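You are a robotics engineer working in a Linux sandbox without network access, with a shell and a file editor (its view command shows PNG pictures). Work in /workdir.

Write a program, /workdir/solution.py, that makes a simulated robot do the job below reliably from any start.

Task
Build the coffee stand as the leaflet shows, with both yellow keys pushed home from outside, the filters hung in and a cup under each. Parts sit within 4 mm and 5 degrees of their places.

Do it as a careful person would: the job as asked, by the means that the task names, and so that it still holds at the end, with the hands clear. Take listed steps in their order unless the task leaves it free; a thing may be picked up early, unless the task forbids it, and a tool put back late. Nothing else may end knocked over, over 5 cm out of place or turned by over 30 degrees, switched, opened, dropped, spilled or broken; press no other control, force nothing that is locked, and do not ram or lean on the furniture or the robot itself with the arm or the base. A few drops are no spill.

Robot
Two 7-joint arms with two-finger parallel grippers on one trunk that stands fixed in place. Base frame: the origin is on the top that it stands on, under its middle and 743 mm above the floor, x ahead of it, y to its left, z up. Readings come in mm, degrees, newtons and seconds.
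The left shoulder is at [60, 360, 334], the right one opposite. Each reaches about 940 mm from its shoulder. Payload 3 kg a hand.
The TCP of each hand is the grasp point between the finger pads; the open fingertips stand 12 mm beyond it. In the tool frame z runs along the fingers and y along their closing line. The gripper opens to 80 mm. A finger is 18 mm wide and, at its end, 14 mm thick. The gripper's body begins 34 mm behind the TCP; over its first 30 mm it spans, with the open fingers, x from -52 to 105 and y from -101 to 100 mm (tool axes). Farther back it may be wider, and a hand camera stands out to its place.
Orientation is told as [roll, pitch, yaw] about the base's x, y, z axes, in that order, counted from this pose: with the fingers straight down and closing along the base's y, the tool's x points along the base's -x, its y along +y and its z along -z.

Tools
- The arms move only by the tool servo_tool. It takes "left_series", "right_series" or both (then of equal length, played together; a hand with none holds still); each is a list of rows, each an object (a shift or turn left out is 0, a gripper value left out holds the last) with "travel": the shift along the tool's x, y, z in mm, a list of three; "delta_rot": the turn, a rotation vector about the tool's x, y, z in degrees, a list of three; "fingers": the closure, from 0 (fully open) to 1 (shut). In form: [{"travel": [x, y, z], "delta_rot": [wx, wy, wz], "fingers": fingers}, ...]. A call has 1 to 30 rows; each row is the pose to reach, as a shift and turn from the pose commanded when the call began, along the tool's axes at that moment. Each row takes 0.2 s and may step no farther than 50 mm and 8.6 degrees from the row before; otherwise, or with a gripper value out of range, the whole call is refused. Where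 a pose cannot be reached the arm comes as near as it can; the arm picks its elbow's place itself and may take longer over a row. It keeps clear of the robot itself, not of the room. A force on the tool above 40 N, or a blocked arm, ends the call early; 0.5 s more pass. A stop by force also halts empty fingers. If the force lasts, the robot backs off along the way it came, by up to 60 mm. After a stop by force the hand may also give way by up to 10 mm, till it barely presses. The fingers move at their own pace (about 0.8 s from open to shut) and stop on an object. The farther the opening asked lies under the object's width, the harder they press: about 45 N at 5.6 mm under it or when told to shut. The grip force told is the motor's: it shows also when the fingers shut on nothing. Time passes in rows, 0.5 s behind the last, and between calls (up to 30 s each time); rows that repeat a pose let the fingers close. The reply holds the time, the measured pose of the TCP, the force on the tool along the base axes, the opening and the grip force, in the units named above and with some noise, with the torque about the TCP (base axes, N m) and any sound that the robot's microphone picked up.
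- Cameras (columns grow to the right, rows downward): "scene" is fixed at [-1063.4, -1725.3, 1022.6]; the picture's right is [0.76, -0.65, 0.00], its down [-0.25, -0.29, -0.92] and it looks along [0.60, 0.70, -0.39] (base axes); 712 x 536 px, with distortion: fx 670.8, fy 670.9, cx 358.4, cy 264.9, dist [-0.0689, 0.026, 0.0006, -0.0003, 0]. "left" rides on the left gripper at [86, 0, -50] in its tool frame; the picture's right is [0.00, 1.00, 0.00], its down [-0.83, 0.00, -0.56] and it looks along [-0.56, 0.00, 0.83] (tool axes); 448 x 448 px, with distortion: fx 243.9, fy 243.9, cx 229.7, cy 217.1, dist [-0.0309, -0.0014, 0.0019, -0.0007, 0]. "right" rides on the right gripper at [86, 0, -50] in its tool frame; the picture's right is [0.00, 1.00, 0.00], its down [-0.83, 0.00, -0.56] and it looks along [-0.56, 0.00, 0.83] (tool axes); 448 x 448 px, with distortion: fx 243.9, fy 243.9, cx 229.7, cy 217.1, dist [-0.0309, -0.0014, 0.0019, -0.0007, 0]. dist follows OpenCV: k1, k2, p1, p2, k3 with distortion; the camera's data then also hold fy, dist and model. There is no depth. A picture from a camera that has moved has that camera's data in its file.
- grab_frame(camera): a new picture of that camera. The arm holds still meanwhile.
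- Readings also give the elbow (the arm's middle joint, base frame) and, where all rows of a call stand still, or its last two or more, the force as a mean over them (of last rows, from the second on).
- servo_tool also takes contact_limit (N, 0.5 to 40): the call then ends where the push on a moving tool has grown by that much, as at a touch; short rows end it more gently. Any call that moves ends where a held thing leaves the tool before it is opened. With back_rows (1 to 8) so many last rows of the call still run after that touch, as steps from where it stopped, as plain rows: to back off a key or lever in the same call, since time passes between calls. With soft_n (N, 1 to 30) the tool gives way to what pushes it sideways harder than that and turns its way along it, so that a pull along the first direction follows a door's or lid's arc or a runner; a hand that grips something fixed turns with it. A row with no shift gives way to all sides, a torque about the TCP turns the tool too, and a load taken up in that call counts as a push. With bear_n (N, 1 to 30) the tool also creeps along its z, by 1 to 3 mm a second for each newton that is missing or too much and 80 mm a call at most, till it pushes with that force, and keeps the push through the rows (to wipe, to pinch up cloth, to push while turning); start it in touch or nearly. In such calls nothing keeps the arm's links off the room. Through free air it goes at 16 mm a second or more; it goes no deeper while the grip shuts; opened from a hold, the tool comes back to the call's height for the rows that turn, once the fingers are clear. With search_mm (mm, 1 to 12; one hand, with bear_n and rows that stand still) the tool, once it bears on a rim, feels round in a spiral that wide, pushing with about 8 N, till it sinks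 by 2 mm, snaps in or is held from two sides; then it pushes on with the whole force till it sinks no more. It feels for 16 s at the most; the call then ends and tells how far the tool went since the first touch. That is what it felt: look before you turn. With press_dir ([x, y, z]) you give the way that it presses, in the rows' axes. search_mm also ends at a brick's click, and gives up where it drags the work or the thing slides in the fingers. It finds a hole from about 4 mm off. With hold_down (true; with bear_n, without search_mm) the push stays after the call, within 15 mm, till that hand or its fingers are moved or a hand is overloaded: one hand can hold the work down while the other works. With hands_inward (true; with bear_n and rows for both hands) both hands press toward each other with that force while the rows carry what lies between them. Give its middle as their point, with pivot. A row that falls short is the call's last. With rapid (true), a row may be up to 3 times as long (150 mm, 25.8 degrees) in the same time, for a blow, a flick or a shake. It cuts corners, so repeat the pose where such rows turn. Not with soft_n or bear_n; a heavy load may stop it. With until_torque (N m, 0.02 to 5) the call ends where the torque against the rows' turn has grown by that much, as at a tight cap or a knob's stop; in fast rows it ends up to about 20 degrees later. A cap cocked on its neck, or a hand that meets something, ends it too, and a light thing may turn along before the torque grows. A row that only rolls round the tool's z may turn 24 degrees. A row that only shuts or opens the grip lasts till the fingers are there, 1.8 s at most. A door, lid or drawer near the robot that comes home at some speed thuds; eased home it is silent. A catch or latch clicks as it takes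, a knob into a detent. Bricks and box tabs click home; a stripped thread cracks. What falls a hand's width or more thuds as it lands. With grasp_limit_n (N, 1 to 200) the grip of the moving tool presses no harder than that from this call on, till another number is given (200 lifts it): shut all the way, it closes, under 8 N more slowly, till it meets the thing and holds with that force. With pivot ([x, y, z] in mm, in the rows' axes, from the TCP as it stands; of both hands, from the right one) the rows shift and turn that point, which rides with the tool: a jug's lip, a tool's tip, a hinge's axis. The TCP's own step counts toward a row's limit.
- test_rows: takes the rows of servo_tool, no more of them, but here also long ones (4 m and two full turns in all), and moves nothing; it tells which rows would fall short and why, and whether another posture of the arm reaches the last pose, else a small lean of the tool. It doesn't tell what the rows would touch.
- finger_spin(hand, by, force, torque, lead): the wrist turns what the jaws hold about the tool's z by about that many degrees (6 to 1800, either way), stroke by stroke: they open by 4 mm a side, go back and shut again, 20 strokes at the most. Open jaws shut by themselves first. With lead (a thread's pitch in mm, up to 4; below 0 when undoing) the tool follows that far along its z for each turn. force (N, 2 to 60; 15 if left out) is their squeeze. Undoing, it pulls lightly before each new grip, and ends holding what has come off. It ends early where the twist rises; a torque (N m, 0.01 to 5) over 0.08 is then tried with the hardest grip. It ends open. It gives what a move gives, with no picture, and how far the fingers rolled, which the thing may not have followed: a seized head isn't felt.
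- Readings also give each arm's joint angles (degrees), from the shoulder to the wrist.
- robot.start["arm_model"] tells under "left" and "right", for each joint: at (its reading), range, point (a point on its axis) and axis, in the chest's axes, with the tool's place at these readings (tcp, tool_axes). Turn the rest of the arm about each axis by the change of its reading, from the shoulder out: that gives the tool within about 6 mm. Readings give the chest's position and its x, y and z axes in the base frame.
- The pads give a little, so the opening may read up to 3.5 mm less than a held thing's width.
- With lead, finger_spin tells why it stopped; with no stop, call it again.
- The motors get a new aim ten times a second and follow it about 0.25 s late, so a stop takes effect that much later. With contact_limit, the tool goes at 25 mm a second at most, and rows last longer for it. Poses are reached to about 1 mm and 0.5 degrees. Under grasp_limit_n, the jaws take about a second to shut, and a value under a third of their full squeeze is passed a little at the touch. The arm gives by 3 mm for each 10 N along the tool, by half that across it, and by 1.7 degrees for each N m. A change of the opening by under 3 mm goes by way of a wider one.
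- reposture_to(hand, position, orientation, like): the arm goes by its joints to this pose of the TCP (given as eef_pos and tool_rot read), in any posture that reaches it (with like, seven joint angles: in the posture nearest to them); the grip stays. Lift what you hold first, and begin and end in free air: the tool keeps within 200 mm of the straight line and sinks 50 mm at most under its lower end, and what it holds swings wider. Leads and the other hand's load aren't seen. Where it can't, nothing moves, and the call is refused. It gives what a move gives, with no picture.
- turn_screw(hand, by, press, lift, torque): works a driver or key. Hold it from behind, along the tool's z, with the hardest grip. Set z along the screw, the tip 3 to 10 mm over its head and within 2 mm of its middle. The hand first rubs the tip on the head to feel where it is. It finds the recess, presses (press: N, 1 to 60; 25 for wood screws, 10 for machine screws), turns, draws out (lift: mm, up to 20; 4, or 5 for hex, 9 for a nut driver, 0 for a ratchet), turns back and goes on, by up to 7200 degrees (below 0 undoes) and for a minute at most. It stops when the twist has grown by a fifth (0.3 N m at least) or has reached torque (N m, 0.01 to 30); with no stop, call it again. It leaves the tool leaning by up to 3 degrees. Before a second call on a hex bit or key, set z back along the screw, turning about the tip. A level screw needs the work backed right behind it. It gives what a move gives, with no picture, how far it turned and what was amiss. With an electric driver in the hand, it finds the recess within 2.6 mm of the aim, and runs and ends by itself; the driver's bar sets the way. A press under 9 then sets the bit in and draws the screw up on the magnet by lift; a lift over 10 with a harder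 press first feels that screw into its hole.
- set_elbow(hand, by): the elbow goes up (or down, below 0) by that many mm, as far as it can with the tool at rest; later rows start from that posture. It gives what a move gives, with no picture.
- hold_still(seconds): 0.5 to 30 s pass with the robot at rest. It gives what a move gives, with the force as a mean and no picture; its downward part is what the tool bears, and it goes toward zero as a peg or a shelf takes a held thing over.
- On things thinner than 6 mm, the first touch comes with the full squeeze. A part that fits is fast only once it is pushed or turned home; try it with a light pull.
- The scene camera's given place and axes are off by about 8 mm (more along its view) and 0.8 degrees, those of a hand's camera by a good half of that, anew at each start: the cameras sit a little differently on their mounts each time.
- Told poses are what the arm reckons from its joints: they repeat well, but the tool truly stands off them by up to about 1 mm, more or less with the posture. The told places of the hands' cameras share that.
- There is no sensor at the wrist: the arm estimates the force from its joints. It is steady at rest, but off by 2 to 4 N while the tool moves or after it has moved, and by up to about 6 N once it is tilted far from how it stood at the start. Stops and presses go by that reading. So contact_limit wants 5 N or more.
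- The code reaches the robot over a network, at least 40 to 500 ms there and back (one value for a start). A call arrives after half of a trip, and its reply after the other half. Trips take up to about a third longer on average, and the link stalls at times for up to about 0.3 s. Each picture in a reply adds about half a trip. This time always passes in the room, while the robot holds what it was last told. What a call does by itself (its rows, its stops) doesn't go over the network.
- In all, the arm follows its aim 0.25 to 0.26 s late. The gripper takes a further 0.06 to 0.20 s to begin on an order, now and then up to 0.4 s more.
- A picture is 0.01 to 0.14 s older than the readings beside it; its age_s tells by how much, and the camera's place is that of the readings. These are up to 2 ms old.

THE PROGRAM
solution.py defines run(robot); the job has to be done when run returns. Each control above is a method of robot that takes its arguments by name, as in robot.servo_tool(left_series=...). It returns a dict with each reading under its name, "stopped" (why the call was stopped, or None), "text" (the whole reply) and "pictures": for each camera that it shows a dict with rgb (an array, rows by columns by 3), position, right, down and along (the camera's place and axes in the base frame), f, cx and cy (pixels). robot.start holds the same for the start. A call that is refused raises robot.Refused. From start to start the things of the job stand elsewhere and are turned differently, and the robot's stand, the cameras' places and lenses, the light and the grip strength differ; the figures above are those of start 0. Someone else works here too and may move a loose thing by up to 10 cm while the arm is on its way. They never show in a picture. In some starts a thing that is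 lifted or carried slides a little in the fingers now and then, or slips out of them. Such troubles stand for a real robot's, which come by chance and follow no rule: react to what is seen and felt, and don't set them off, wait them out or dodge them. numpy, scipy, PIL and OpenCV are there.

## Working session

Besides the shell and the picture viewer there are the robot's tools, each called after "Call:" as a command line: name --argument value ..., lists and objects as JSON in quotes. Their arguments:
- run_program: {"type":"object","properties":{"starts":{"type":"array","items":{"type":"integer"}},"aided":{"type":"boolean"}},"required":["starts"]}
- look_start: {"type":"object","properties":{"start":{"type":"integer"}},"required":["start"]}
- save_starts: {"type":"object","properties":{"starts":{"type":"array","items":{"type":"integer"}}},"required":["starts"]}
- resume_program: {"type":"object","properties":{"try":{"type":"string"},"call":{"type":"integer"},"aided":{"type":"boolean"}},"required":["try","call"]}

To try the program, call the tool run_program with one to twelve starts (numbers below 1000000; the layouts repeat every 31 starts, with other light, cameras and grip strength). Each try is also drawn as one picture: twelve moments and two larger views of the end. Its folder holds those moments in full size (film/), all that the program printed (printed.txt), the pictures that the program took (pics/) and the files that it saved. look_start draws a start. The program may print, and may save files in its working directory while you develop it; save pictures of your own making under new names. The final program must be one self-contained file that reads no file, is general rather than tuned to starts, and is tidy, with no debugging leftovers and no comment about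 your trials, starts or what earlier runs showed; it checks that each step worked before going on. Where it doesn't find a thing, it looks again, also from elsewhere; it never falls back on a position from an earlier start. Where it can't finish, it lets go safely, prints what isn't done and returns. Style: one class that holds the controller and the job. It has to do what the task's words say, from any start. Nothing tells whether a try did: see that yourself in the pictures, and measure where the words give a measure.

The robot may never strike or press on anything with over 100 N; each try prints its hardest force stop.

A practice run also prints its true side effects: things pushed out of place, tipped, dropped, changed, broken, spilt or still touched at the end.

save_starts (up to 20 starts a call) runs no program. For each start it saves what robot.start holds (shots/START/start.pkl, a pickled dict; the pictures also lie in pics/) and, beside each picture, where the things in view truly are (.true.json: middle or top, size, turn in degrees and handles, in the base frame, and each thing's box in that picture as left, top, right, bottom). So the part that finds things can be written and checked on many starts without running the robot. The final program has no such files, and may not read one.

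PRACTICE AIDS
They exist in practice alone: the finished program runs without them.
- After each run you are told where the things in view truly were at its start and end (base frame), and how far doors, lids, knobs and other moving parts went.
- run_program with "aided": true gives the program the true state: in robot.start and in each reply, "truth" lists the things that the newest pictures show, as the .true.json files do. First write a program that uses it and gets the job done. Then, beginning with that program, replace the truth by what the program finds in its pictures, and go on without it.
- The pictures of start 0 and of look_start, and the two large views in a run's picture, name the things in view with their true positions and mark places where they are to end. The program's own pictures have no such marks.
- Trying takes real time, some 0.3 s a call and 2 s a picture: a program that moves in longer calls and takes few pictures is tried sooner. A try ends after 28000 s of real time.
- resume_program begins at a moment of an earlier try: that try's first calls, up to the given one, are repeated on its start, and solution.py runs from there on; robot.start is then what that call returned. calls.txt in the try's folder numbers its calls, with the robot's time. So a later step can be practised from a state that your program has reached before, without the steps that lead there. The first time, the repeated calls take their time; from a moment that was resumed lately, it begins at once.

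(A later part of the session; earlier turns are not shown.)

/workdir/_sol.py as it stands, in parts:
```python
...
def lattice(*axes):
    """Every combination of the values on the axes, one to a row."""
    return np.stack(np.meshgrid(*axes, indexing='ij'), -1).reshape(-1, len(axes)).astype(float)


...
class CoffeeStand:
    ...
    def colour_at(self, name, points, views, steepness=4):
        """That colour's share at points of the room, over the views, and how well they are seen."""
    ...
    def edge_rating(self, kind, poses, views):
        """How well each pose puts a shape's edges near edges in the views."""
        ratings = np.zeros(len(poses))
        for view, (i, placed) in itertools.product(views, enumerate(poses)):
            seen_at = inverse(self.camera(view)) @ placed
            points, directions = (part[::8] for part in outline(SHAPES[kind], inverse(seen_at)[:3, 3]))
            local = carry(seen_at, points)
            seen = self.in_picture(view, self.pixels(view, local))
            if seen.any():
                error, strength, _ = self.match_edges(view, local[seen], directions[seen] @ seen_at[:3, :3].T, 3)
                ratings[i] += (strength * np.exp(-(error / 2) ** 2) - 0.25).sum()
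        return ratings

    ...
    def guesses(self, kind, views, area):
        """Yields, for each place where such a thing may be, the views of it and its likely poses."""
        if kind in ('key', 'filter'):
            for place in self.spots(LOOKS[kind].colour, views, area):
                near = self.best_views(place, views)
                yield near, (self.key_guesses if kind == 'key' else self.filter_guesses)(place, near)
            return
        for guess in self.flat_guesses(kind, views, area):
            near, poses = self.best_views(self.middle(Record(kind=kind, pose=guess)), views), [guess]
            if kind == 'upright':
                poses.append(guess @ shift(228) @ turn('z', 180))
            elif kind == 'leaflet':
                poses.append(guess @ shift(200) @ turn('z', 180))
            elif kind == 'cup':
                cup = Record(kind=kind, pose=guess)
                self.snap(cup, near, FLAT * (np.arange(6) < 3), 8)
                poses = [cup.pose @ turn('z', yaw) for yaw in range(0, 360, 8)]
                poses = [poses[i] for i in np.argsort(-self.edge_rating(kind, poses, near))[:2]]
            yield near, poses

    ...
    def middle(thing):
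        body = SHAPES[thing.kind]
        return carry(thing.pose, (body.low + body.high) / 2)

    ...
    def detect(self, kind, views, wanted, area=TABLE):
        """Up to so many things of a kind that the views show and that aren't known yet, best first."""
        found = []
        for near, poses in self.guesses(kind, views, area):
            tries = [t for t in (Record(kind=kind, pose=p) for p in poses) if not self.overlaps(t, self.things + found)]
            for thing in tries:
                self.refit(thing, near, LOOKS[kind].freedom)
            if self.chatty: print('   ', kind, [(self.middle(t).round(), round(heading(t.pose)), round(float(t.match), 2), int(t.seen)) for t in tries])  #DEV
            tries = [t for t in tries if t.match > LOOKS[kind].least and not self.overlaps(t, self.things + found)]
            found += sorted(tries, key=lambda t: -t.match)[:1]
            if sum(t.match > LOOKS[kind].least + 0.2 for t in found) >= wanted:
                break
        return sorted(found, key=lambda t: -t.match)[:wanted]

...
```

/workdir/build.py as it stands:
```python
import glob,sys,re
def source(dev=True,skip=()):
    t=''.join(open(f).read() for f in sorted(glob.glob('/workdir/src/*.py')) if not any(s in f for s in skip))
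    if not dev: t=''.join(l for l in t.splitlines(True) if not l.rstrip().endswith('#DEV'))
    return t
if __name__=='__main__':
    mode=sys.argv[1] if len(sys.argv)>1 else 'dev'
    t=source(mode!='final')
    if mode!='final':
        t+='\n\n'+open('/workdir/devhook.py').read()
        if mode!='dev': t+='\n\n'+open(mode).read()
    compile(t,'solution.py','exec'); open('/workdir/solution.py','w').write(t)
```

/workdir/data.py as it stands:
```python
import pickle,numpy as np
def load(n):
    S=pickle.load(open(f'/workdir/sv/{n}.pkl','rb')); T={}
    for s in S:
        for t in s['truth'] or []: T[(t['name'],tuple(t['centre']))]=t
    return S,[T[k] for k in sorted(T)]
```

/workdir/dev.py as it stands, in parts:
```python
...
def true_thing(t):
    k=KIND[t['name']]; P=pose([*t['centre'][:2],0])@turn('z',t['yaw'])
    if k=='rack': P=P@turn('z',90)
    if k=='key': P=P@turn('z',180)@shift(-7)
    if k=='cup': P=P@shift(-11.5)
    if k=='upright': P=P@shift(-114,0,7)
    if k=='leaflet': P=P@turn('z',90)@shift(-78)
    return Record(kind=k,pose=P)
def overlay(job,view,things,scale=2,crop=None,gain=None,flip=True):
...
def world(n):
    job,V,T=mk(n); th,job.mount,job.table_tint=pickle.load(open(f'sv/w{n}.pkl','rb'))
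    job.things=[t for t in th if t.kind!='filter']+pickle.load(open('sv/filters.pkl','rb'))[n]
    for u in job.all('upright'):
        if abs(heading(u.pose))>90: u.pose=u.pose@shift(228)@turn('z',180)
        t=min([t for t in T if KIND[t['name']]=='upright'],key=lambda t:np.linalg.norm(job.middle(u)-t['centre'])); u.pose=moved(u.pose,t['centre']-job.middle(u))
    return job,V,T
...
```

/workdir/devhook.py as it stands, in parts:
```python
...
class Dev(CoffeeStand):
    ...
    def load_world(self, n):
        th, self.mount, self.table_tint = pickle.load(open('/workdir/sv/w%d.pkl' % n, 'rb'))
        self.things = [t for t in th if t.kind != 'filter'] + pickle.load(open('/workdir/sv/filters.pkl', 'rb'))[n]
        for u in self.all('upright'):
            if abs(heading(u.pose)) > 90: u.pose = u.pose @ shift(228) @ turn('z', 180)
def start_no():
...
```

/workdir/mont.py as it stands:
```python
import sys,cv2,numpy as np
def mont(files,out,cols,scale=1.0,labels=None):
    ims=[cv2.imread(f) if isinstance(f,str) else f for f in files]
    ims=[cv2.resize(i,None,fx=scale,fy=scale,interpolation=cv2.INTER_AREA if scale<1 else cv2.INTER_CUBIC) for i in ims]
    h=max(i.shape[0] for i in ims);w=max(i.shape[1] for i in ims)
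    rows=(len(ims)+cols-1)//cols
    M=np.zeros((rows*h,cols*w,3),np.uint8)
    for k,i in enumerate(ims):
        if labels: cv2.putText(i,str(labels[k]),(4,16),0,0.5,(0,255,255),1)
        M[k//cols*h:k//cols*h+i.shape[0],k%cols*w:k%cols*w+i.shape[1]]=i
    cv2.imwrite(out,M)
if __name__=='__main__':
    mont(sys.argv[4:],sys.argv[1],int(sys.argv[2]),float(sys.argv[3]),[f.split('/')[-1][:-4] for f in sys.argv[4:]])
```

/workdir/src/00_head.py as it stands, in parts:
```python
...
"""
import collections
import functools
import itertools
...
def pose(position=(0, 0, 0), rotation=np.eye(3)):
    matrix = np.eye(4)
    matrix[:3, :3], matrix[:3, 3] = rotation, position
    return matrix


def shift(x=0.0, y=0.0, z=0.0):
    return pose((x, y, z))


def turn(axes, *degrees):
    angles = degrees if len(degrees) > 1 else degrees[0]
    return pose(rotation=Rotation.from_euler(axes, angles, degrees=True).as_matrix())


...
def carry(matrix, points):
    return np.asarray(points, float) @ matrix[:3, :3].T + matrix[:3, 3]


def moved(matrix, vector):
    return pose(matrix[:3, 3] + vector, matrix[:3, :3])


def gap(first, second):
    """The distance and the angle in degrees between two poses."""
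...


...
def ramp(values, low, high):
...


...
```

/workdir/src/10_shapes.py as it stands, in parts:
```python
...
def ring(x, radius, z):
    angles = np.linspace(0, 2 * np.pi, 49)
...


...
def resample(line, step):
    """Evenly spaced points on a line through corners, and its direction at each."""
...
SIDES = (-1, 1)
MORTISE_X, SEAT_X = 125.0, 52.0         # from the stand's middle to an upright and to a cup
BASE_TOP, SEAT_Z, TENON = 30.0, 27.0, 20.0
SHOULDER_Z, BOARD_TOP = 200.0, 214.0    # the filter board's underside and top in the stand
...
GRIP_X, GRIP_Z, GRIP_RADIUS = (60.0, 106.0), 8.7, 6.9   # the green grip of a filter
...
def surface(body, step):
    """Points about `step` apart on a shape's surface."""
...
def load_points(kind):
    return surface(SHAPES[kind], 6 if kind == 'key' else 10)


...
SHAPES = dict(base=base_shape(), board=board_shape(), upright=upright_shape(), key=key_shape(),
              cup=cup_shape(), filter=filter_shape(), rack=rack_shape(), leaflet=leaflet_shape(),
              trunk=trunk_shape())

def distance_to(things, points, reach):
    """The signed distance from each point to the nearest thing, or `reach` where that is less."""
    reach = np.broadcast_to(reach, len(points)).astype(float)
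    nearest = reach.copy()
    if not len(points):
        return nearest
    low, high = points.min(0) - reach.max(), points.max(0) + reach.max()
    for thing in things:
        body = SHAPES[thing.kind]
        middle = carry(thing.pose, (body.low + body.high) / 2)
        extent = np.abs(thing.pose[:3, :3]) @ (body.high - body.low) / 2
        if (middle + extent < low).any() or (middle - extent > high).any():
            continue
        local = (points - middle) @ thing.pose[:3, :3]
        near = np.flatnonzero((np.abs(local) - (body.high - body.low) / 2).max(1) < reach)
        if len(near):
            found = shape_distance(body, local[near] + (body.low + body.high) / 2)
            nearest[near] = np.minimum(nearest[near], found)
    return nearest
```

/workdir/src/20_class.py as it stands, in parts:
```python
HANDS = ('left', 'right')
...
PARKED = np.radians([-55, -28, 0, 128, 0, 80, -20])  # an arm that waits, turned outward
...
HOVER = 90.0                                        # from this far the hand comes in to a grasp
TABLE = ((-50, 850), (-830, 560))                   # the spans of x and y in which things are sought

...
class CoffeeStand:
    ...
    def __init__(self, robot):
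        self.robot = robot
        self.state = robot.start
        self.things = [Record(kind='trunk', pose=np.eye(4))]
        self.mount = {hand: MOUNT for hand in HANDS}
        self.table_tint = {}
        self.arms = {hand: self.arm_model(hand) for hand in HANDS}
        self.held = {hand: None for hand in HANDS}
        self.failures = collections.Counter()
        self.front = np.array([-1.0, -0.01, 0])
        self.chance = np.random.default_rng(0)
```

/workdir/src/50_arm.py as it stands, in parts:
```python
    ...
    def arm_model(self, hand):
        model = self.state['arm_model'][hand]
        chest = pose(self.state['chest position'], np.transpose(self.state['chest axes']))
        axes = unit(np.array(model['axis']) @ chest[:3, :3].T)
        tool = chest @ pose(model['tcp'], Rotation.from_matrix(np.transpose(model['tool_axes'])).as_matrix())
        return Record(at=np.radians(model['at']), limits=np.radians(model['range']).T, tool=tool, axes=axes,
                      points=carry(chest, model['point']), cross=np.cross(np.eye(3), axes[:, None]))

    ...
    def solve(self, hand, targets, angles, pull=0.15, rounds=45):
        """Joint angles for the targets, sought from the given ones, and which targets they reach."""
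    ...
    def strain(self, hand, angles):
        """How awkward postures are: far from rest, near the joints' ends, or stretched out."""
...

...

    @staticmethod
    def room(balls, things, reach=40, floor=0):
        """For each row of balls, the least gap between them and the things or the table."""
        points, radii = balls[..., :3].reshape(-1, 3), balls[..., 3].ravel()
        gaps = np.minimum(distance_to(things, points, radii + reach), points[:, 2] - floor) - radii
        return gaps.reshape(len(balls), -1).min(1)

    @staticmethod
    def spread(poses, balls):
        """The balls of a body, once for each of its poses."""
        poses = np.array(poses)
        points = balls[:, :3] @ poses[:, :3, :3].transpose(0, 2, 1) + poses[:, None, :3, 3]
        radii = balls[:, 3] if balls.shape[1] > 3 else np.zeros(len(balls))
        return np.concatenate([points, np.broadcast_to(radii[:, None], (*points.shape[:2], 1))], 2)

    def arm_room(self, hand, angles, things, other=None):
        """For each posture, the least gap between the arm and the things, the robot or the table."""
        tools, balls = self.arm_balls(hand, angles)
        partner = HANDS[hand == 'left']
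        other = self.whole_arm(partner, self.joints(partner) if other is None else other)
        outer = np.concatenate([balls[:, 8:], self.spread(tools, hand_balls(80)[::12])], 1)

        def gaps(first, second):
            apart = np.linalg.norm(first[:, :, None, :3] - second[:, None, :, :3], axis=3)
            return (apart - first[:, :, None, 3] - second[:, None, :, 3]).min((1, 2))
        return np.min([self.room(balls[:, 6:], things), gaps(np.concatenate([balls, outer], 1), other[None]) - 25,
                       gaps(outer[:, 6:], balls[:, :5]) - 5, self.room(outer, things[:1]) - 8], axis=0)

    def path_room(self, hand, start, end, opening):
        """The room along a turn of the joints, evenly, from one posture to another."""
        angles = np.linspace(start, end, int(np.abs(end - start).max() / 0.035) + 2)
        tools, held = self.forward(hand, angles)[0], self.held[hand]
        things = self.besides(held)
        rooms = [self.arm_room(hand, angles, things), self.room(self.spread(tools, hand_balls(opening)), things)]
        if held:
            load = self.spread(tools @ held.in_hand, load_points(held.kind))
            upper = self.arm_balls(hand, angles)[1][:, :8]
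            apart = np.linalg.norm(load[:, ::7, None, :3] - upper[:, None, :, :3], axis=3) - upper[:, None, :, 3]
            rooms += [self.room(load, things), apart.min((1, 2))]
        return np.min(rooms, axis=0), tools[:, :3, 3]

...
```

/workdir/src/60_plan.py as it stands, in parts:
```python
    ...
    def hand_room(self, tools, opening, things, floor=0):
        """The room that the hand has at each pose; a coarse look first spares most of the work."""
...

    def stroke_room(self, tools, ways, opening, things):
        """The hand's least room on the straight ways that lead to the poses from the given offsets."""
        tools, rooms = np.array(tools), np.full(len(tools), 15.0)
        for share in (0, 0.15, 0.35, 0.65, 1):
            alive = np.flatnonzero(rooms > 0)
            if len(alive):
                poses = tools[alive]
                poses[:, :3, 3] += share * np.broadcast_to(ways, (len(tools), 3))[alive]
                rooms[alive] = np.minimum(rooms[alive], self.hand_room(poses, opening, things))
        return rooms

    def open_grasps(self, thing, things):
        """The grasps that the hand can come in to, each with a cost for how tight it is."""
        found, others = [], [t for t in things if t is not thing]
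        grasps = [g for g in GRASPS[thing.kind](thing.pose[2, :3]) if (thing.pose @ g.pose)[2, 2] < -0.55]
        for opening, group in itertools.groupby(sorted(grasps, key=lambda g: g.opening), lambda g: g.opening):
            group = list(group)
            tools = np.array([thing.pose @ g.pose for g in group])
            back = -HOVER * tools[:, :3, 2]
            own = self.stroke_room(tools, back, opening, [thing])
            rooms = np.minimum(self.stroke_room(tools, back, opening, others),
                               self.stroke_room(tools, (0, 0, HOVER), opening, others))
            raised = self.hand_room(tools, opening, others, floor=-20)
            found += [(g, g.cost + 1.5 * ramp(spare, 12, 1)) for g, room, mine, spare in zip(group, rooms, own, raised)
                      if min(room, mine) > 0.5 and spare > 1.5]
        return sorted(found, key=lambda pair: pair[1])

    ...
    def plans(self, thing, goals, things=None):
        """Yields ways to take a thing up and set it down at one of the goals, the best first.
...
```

```bash
cd /workdir
python3 - <<'E'
s=open('/workdir/src/50_arm.py').read()
s=s.replace('''        return Record(at=np.radians(model['at']), limits=np.radians(model['range']).T, tool=tool, axes=axes,
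''','''        limits = np.radians(model['range']).T
        limits[1, 3] -= np.radians(5)       # folded farther, the arm is too near to itself
        return Record(at=np.radians(model['at']), limits=limits, tool=tool, axes=axes,
''')
s=s.replace("self.room(outer, things[:1]) - 8]","self.room(outer, self.all('trunk'), 60, -100) - 22]")
open('/workdir/src/50_arm.py','w').write(s)

s=open('/workdir/src/10_shapes.py').read()
s=s.replace('''def distance_to(things, points, reach):''','''def part(kind, placed):
    """A thing in the room; `seat` tells its place in the stand once it is there."""
    return Record(kind=kind, pose=placed, seat=None, in_hand=None, match=0.0, seen=0)


def points_of(thing):
    return carry(thing.pose, load_points(thing.kind))


def distance_to(things, points, reach):''')
s=s.replace("return surface(SHAPES[kind], 6 if kind == 'key' else 10)","return surface(SHAPES[kind], dict(key=6, cup=8, filter=8, leaflet=25, trunk=25).get(kind, 11))")
open('/workdir/src/10_shapes.py','w').write(s)
for f in ('20_class','40_find'):
    s=open(f'/workdir/src/{f}.py').read()
    s=s.replace("Record(kind='trunk', pose=np.eye(4))","part('trunk', np.eye(4))").replace("Record(kind=kind, pose=guess)","part(kind, guess)").replace("Record(kind=kind, pose=p)","part(kind, p)").replace("(part[::8] for part in outline","(each[::8] for each in outline")
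    open(f'/workdir/src/{f}.py','w').write(s)
s=open('/workdir/dev.py').read()
s=s.replace("return Record(kind=k,pose=P)","return part(k,P)").replace("pickle.load(open('sv/filters.pkl','rb'))[n]\n","pickle.load(open('sv/filters.pkl','rb'))[n]\n    job.things=[part(t.kind,t.pose) for t in job.things]\n")
open('/workdir/dev.py','w').write(s)
s=open('/workdir/devhook.py').read()
s=s.replace("pickle.load(open('/workdir/sv/filters.pkl', 'rb'))[n]\n","pickle.load(open('/workdir/sv/filters.pkl', 'rb'))[n]\n        self.things = [part(t.kind, t.pose) for t in self.things]\n")
open('/workdir/devhook.py','w').write(s)
E
cat > src/15_grasps.py <<'E'
# --------------------------------------------------------------------------------- grasps

DOWN = turn('y', 180)       # the tool at roll, pitch and yaw zero


def grasp(frame, width, cost, opening=None, seats=True):
    """A way to hold a thing: the tool's pose in the thing's frame, and the width between the pads.

    With `seats` false, it serves only to move the thing about the table.
    """
    return Record(pose=frame, width=width, cost=cost, opening=opening or min(width + 24, 80), seats=seats)


def from_above(x, tilts, floor=0.0):
    """Tool poses that close across x with the fingertips just over the floor, leaning along x."""
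    for tilt, yaw in itertools.product(tilts, (0, 180)):
        height = floor + 1.8 + 12 * np.cos(np.radians(tilt)) + 9 * np.sin(np.radians(abs(tilt)))
        yield shift(x, 0, height) @ turn('y', tilt) @ turn('z', yaw) @ DOWN, tilt, yaw


def bridge_grasps(floor, width, tilts):
    """The fingers go into the two round holes and take the bridge between them."""
    return [grasp(turn('z', 90) @ frame, width, abs(tilt) / 40, 60) for frame, tilt, _ in from_above(0, tilts, floor)]


def upright_grasps(_):
    """A lean toward the head, with the camera toward the foot, shows the tenon best."""
    return [grasp(frame, 50 if x < 190 else 32, abs(x - 90) / 60 + abs(tilt - 32) / 60 + 0.6 * (yaw > 0))
            for x in (32, 60, 90, 115, 140, 165, 204, 219)
            for frame, tilt, yaw in from_above(x, (-45, -35, -20, 0, 12, 24, 34, 45), floor=-7)]


def cup_grasps(_):
    around = [grasp(turn('z', yaw) @ shift(z=42) @ turn('y', tilt) @ DOWN, 55.5, abs(tilt) / 40)
              for yaw in range(0, 360, 10) for tilt in (0, -15, 15, -30, 30)]
    by_wall = [grasp(turn('z', yaw) @ shift(0, 26.5 * side, 50) @ DOWN, 3, 1.5, 24, False)
               for yaw in range(0, 360, 15) for side in SIDES]
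    return around + by_wall


def key_grasps(_):
    """Across the head, or end to end where the key only has to be moved."""
    across = [grasp(frame, 16, abs(tilt) / 40 + 0.3 * (yaw == 0), 34)
              for frame, tilt, yaw in from_above(-12, (0, -15, 15, -30, 30, -45))]
    return across + [grasp(shift(7) @ turn('z', 90) @ frame, 54, 1 + abs(tilt) / 40, 74, False)
                     for frame, tilt, _ in from_above(0, (0, -20, 20, -35, 35))]


def filter_grasps(up):
    """By the green grip from all sides that aren't far from `up`, else by the top of the ring."""
    upmost, around = np.degrees(np.arctan2(-up[1], up[2])), np.degrees(np.arctan2(up[1], up[0]))
    by_grip = [grasp(shift(x, 0, GRIP_Z) @ turn('x', upmost + roll) @ turn('y', tilt) @ turn('z', yaw) @ DOWN
                     @ shift(z=-depth), 13.5, abs(tilt) / 60 + abs(x - 76) / 40 + depth / 8, 30)
               for x in (76, 92) for roll in (0, -7, 7, -14, 14, -22, 22, -32, 32, -45, 45) for depth in (3, 6.5)
               for tilt in (-35, -20, -10, 0, 10, 20, 35) for yaw in (0, 180)]
    by_ring = [grasp(turn('z', around + off) @ shift(44, 0, 2.5) @ turn('yz', 90, 0) @ turn('z', yaw) @ DOWN,
                     5, 2.5, 22, False) for off in range(-60, 61, 15) for yaw in (90, -90)]
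    return by_grip + by_ring


GRASPS = dict(upright=upright_grasps, cup=cup_grasps, key=key_grasps, filter=filter_grasps,
              board=lambda _: bridge_grasps(0, 38, (0, -12, 12, -24, 24)),
              rack=lambda _: bridge_grasps(80, 38, (0, -15, 15, -30, 30, -42, 42)),
              base=lambda _: bridge_grasps(SEAT_Z - 1, 43, (0, -12, 12, -24, 24)))


E
python3 - <<'E'
s=open('/workdir/src/60_plan.py').read()
i=s.index('    def open_grasps'); 
s=s[:i]
s=s.replace('''    def stroke_room(self, tools, ways, opening, things):''','''    def stroke_room(self, tools, ways, opening, things, floor=0):''').replace("self.hand_room(poses, opening, things))","self.hand_room(poses, opening, things, floor))")
s+='''    @staticmethod
    def sweep_room(points, way, things):
        """The least gap between the things and points that are moved along a way of offsets."""
        steps = resample([(0, 0, 0), *way], 8)[0]
        return distance_to(things, (points + steps[:, None]).reshape(-1, 3), 12).min()

    def way_out(self, thing, others, movable):
        """The way on which a thing comes free, and the things that would be lifted with it."""
        points, up = points_of(thing), np.array([0, 0, HOVER])
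        if thing.kind != 'filter':
            return [up / 9, up], [t for t in movable if self.sweep_room(points, [up], [t]) < (3 if t.kind == 'filter' else -1)]
        asides = [up / 9] + [carry(turn('z', yaw), step) for step in ((20, 0, 25), (45, 0, 4)) for yaw in range(0, 360, 30)]
        ways = [[aside, aside * [1, 1, 0] + 1.2 * up] for aside in asides]
        rooms = [min(self.sweep_room(points[::2], way, others), 1.5) - 0.03 * np.hypot(*way[0][:2]) for way in ways]
        return ways[np.argmax(rooms)], []

    def open_grasps(self, thing, others, movable, way):
        """The grasps that the hand can come in to, each with a cost and the things that are in its way."""
        found = []
        near = [t for t in others if distance_to([t], points_of(thing)[::5], 260).min() < 260]
        grasps = [g for g in GRASPS[thing.kind](thing.pose[2, :3]) if (thing.pose @ g.pose)[2, 2] < -0.55]
        for opening, group in itertools.groupby(sorted(grasps, key=lambda g: g.opening), lambda g: g.opening):
            group = list(group)
            tools = np.array([thing.pose @ g.pose for g in group])
            costs = np.where(self.stroke_room(tools, -HOVER * tools[:, :3, 2], opening, [thing]) > 0.4, 0, np.inf)
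            blockers = [[] for _ in group]
            for other in near:
                alive = np.flatnonzero(costs < np.inf)
                if not len(alive):
                    break
                rooms = np.min([self.stroke_room(tools[alive], w, opening, [other], -99)
                                for w in (-HOVER * tools[alive, :3, 2], *way)], axis=0)
                blocked = rooms < (4 if other.kind == 'filter' else 1)
                toll = ASIDE[other.kind] if any(other is t for t in movable) else np.inf
                costs[alive] += np.where(blocked, toll, 1.5 * ramp(rooms, 12, 1))
                for i in alive[blocked]:
                    blockers[i].append(other)
            found += [Record(grasp=g, cost=g.cost + c, blockers=b) for g, c, b in zip(group, costs, blockers) if c < np.inf]
        return sorted(found, key=lambda option: option.cost)

    def stroke(self, hand, postures, costs, tools, things):
        """The first posture from which the arm follows a row of tool poses with ease, at its first pose."""
        low, high = self.arms[hand].limits
        for angles in postures[costs < np.inf]:
            found, reached = self.solve(hand, np.array(tools), np.tile(angles, (len(tools), 1)), pull=0, rounds=12)
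            if (reached.all() and np.abs(found - angles).max() < 0.9 and np.minimum(found - low, high - found).min() > 0.1
                    and self.arm_room(hand, found, things, PARKED).min() > 4):
                return found[0]
        return None

    def pickups(self, thing, others, movable, way):
        """The ways in which either arm can come to a thing and take it along a way, the best first."""
        options = self.open_grasps(thing, others, movable, way)
        options = options[:40] + options[40::max(len(options) // 60, 1)]
        found = []
        for hand in HANDS if options else ():
            tools = [thing.pose @ option.grasp.pose for option in options]
            for option, tool, postures, costs in zip(options, tools, *self.postures(hand, tools)):
                stay = [t for t in others if all(t is not b for b in option.blockers)]
                taking = self.stroke(hand, postures, costs, [tool @ shift(z=-HOVER), tool, *(moved(tool, w) for w in way)], stay)
                if taking is not None:
                    found.append(Record(thing=thing, hand=hand, grasp=option.grasp, blockers=option.blockers, way=way, taking=taking,
                                        cost=option.cost + self.strain(hand, taking) + self.doubt(hand, thing, option.grasp)))
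        return sorted(found, key=lambda pickup: pickup.cost)

    def doubt(self, hand, thing, chosen):
        """A cost for ways that are like those that went wrong before."""
        return sum(0.3 + 1.5 * (hand == other) * (gap(chosen.pose, frame)[1] < 20)
                   for other, kind, frame in self.failures if kind == thing.kind)

    def liftings(self, thing, others, movable=()):
        way, burdens = self.way_out(thing, others, movable)
        found = self.pickups(thing, [t for t in others if all(t is not b for b in burdens)], movable, way)
        for pickup in found:
            pickup.blockers = burdens + pickup.blockers
            pickup.cost += sum(ASIDE[t.kind] for t in burdens)
        return found

    def moves(self, pickups, goals, others):
        """Yields the ways to set a thing down at one of the goals after one of the pickups, the best first.

        A goal has a `pose` for the thing, a `cost`, and the `way` to that pose as offsets from it.
        """
        pairs = [(pickup.cost + goal.cost + 0.5 * (1 + tool[2, 2]), pickup, goal, tool)
                 for goal in goals for pickup in pickups
                 if (tool := goal.pose @ pickup.grasp.pose)[2, 2] < 0.3 and (pickup.grasp.seats or goal.place is None)]
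        pairs.sort(key=lambda pair: pair[0])
        for first in range(0, min(len(pairs), 1200), 150):
            batch = [pair for pair in pairs[first:first + 150]
                     if self.hand_room([pair[3]], pair[1].grasp.opening, others)[0] > 0.5]
            options = []
            for hand in HANDS:
                own = [pair for pair in batch if pair[1].hand == hand]
                options += zip(own, *self.postures(hand, [pair[3] for pair in own])) if own else []
            for (cost, pickup, goal, tool), postures, costs in sorted(options, key=lambda o: o[0][0] + o[2][0]):
                ways = [*goal.way, -HOVER * tool[:3, 2]]
                if costs[0] == np.inf or self.stroke_room([tool] * len(ways), ways, pickup.grasp.opening, others).min() < 0.5:
                    continue
                setting = self.stroke(pickup.hand, postures, costs, [moved(tool, w) for w in ways] + [tool], others)
                if setting is not None:
                    yield Record(**{**vars(pickup), 'cost': cost + costs[0]}, goal=goal, setting=setting)

    def all(self, kind):
        return [thing for thing in self.things if thing.kind == kind]

    def stand(self):
        """The base's pose, turned so that its y axis points to the front, where the handles go."""
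        base = self.all('base')[0].pose
        return base if base[:3, 1] @ self.front > 0 else base @ turn('z', 180)

    def seats(self, kind, side, turns=None):
        """Where a thing of a kind may sit in the stand, on one side of its middle."""
        up, out = np.array([0, 0, 1.0]), side * self.stand()[:3, 0]
        if kind == 'upright':
            places = [shift(side * MORTISE_X, 0, BASE_TOP - TENON) @ turn('yz', -90, yaw) for yaw in (0, 180)]
            way = [70 * up, (TENON + 12) * up]
        elif kind == 'board':
            places, way = [shift(z=SHOULDER_Z) @ turn('z', yaw) for yaw in (0, 180)], [85 * up, 50 * up]
        elif kind == 'key':
            places = [turn('z', 90 - 90 * side) @ shift(MORTISE_X + 7, 0, BOARD_TOP) @ turn('z', 180)]
            way = [42 * out + 50 * up, 42 * out + 3 * up]
        else:
            places = [shift(side * SEAT_X, 0, SEAT_Z if kind == 'cup' else BOARD_TOP) @ turn('z', 90 + yaw)
                      for yaw in turns or [0]]
            way = [70 * up, 15 * up] if kind == 'cup' else [125 * up, 60 * up]
        return [Record(pose=self.stand() @ place, place=place, way=way, cost=0.0, side=side, final=not turns)
                for place in places]
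'''
open('/workdir/src/60_plan.py','w').write(s)
s=open('/workdir/src/20_class.py').read()
s=s.replace("self.failures = collections.Counter()","self.failures = []")
s=s.replace("TABLE = (","ASIDE = dict(key=3, cup=3, filter=3, board=3.5, upright=4, rack=6)   # the cost of putting a thing aside\nTABLE = (")
open('/workdir/src/20_class.py','w').write(s)
s=open('/workdir/src/00_head.py').read()
s=s.replace("import collections\n","")
open('/workdir/src/00_head.py','w').write(s)
E
cat > t14.py <<'E'
from dev import *
job,V,T=world(1)
def best(kind,side,others,turns=None,sel=lambda g:g.seats):
    G=[g for g in GRASPS[kind](np.array([0,0,1.])) if sel(g)]
    out=''
    for h in HANDS:
        P=[Record(hand=h,grasp=g,cost=g.cost) for g in G]
        m=next(job.moves(P,job.seats(kind,side,turns),others),None); out+=h[0]+('%.1f'%m.cost if m else '---')
    return out
for a in sys.argv[1:]:
    bx,by,yaw=[(x,y,90) for y in (-200,-120,-45) for x in (240,270,300,330,360)][int(a)] if int(a)<15 else [(300,-110,2),(330,-60,2),(360,-110,2),(330,-200,75),(300,-100,75),(300,-200,105)][int(a)-15]
    job.things=[job.things[0],part('base',shift(bx,by)@turn('z',yaw))]; o=[]
    for kind in ('upright','cup','board','key','filter'):
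        for s in ((-1,1) if kind!='board' else (1,)):
            o.append(kind[0].upper()+best(kind,s,job.things)); job.things.append(part(kind,job.seats(kind,s)[0].pose))
    print(bx,by,yaw,*o,flush=True)
E
export OMP_NUM_THREADS=1 OPENBLAS_NUM_THREADS=1; time (python3 t14.py $(seq 0 10) > v/o1.txt 2>&1 & sleep 2; python3 t14.py $(seq 11 20) > v/o2.txt 2>&1; wait); cat v/o1.txt v/o2.txt
```

```text
240 -200 90 Ul1.2r2.0 Ul1.6r0.6 Cl0.2r--- Cl0.8r--- Bl0.2r--- Kl---r--- Kl0.4r0.6 Fl---r--- Fl0.6r1.0
270 -200 90 Ul1.0r1.8 Ul0.8r0.6 Cl0.2r--- Cl0.8r--- Bl0.2r1.9 Kl---r--- Kl0.4r0.5 Fl---r--- Fl0.5r0.9
300 -200 90 Ul0.9r1.6 Ul0.8r0.7 Cl0.2r1.6 Cl0.8r1.5 Bl0.2r1.3 Kl---r--- Kl0.4r0.5 Fl0.7r2.7 Fl0.5r0.8
330 -200 90 Ul0.8r1.4 Ul0.9r0.7 Cl0.2r1.2 Cl0.9r1.2 Bl0.2r1.0 Kl0.6r--- Kl0.4r0.2 Fl0.6r1.9 Fl0.5r0.7
360 -200 90 Ul0.8r1.2 Ul1.0r0.8 Cl0.2r0.9 Cl1.0r1.0 Bl0.2r0.7 Kl0.6r--- Kl0.4r0.1 Fl0.6r1.6 Fl0.5r0.7
240 -120 90 Ul1.7r1.2 Ul0.7r0.7 Cl0.2r1.7 Cl0.6r1.6 Bl0.2r1.5 Kl---r--- Kl0.8r0.2 Fl0.9r1.3 Fl0.6r0.7
270 -120 90 Ul1.6r1.0 Ul0.7r0.7 Cl0.2r1.3 Cl0.8r1.3 Bl0.2r1.1 Kl---r--- Kl0.7r0.1 Fl0.6r1.1 Fl0.5r0.6
300 -120 90 Ul1.4r0.8 Ul0.8r0.8 Cl0.2r1.0 Cl0.8r0.8 Bl0.1r0.9 Kl---r--- Kl0.5r0.1 Fl0.5r1.0 Fl0.5r0.6
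330 -120 90 Ul1.1r0.8 Ul0.8r0.8 Cl0.2r0.9 Cl0.9r0.5 Bl0.1r0.7 Kl0.1r--- Kl0.4r0.1 Fl0.5r0.9 Fl0.5r0.6
360 -120 90 Ul0.9r0.9 Ul0.9r0.9 Cl0.2r0.7 Cl0.9r0.3 Bl0.1r0.4 Kl0.1r1.8 Kl0.4r0.1 Fl0.5r0.7 Fl0.5r0.5
240 -45 90 Ul1.7r0.6 Ul0.7r1.7 Cl0.2r1.0 Cl0.6r0.4 Bl0.2r0.8 Kl1.1r--- Kl1.3r0.1 Fl0.5r0.7 Fl0.6r0.6
270 -45 90 Ul1.6r0.6 Ul0.7r1.6 Cl0.2r0.9 Cl0.8r0.3 Bl0.1r0.6 Kl0.5r--- Kl1.2r0.1 Fl0.5r0.7 Fl0.6r0.6
300 -45 90 Ul1.5r0.7 Ul0.8r1.5 Cl0.1r0.7 Cl0.9r0.2 Bl0.1r0.4 Kl0.1r1.7 Kl1.0r0.1 Fl0.5r0.7 Fl0.6r0.5
330 -45 90 Ul1.4r0.7 Ul0.9r1.3 Cl0.1r0.5 Cl0.9r0.1 Bl0.1r0.2 Kl0.1r1.5 Kl0.8r0.1 Fl0.5r0.6 Fl0.5r0.5
360 -45 90 Ul1.2r0.8 Ul1.0r1.0 Cl0.1r0.5 Cl0.7r0.1 Bl0.1r0.1 Kl0.1r1.2 Kl0.6r0.1 Fl0.5r0.6 Fl0.5r0.5
300 -110 2 Ul0.6r0.6 Ul0.7r0.5 Cl0.2r1.0 Cl0.2r0.7 Bl0.1r0.8 Kl0.2r--- Kl0.1r0.1 Fl0.5r0.5 Fl0.4r0.4
330 -60 2 Ul0.6r0.5 Ul0.6r0.6 Cl0.2r0.8 Cl0.1r0.2 Bl0.1r0.3 Kl0.2r1.4 Kl0.1r0.1 Fl0.5r0.5 Fl0.4r0.4
360 -110 2 Ul0.6r0.5 Ul0.8r0.6 Cl0.2r0.9 Cl0.1r0.2 Bl0.1r0.5 Kl0.2r1.6 Kl0.1r0.0 Fl0.5r0.5 Fl0.4r0.4
330 -200 75 Ul0.9r1.0 Ul1.0r0.6 Cl0.2r1.3 Cl0.7r1.3 Bl0.1r1.1 Kl---r--- Kl0.4r0.1 Fl0.6r1.3 Fl0.5r0.6
300 -100 75 Ul0.9r0.6 Ul1.0r0.7 Cl0.2r1.0 Cl0.7r0.5 Bl0.1r0.9 Kl---r--- Kl0.4r0.1 Fl0.5r0.7 Fl0.5r0.5
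300 -200 105 Ul1.1r1.0 Ul0.8r0.7 Cl0.2r1.4 Cl0.7r1.4 Bl0.1r1.2 Kl0.6r2.4 Kl0.4r0.7 Fl0.8r2.3 Fl0.5r1.4
real	0m54.646s
user	1m21.809s
sys	0m0.123s
```

```bash
cd /workdir && cat > t15.py <<'E'
from dev import *
ims=[]
for n in [0,3,8,14,18,21,27,30]:
    job,V,T=world(n)
    xs,ys=np.arange(900,-150,-5.),np.arange(750,-950,-5.)
    sh,w=job.colour_at('plain',lattice(xs,ys,[0]),V)
    im=np.dstack([sh.reshape(len(xs),-1)*255]*3); im[(w<0.03).reshape(len(xs),-1)]=(120,0,0); im=im.astype(np.uint8)
    cv2.putText(im,str(n),(3,15),0,.5,(0,0,255)); ims.append(im)
cv2.imwrite('v/m.png',np.vstack([np.hstack(ims[:4]),np.hstack(ims[4:])]))
E
python3 t15.py
```

```text
(no output)
```

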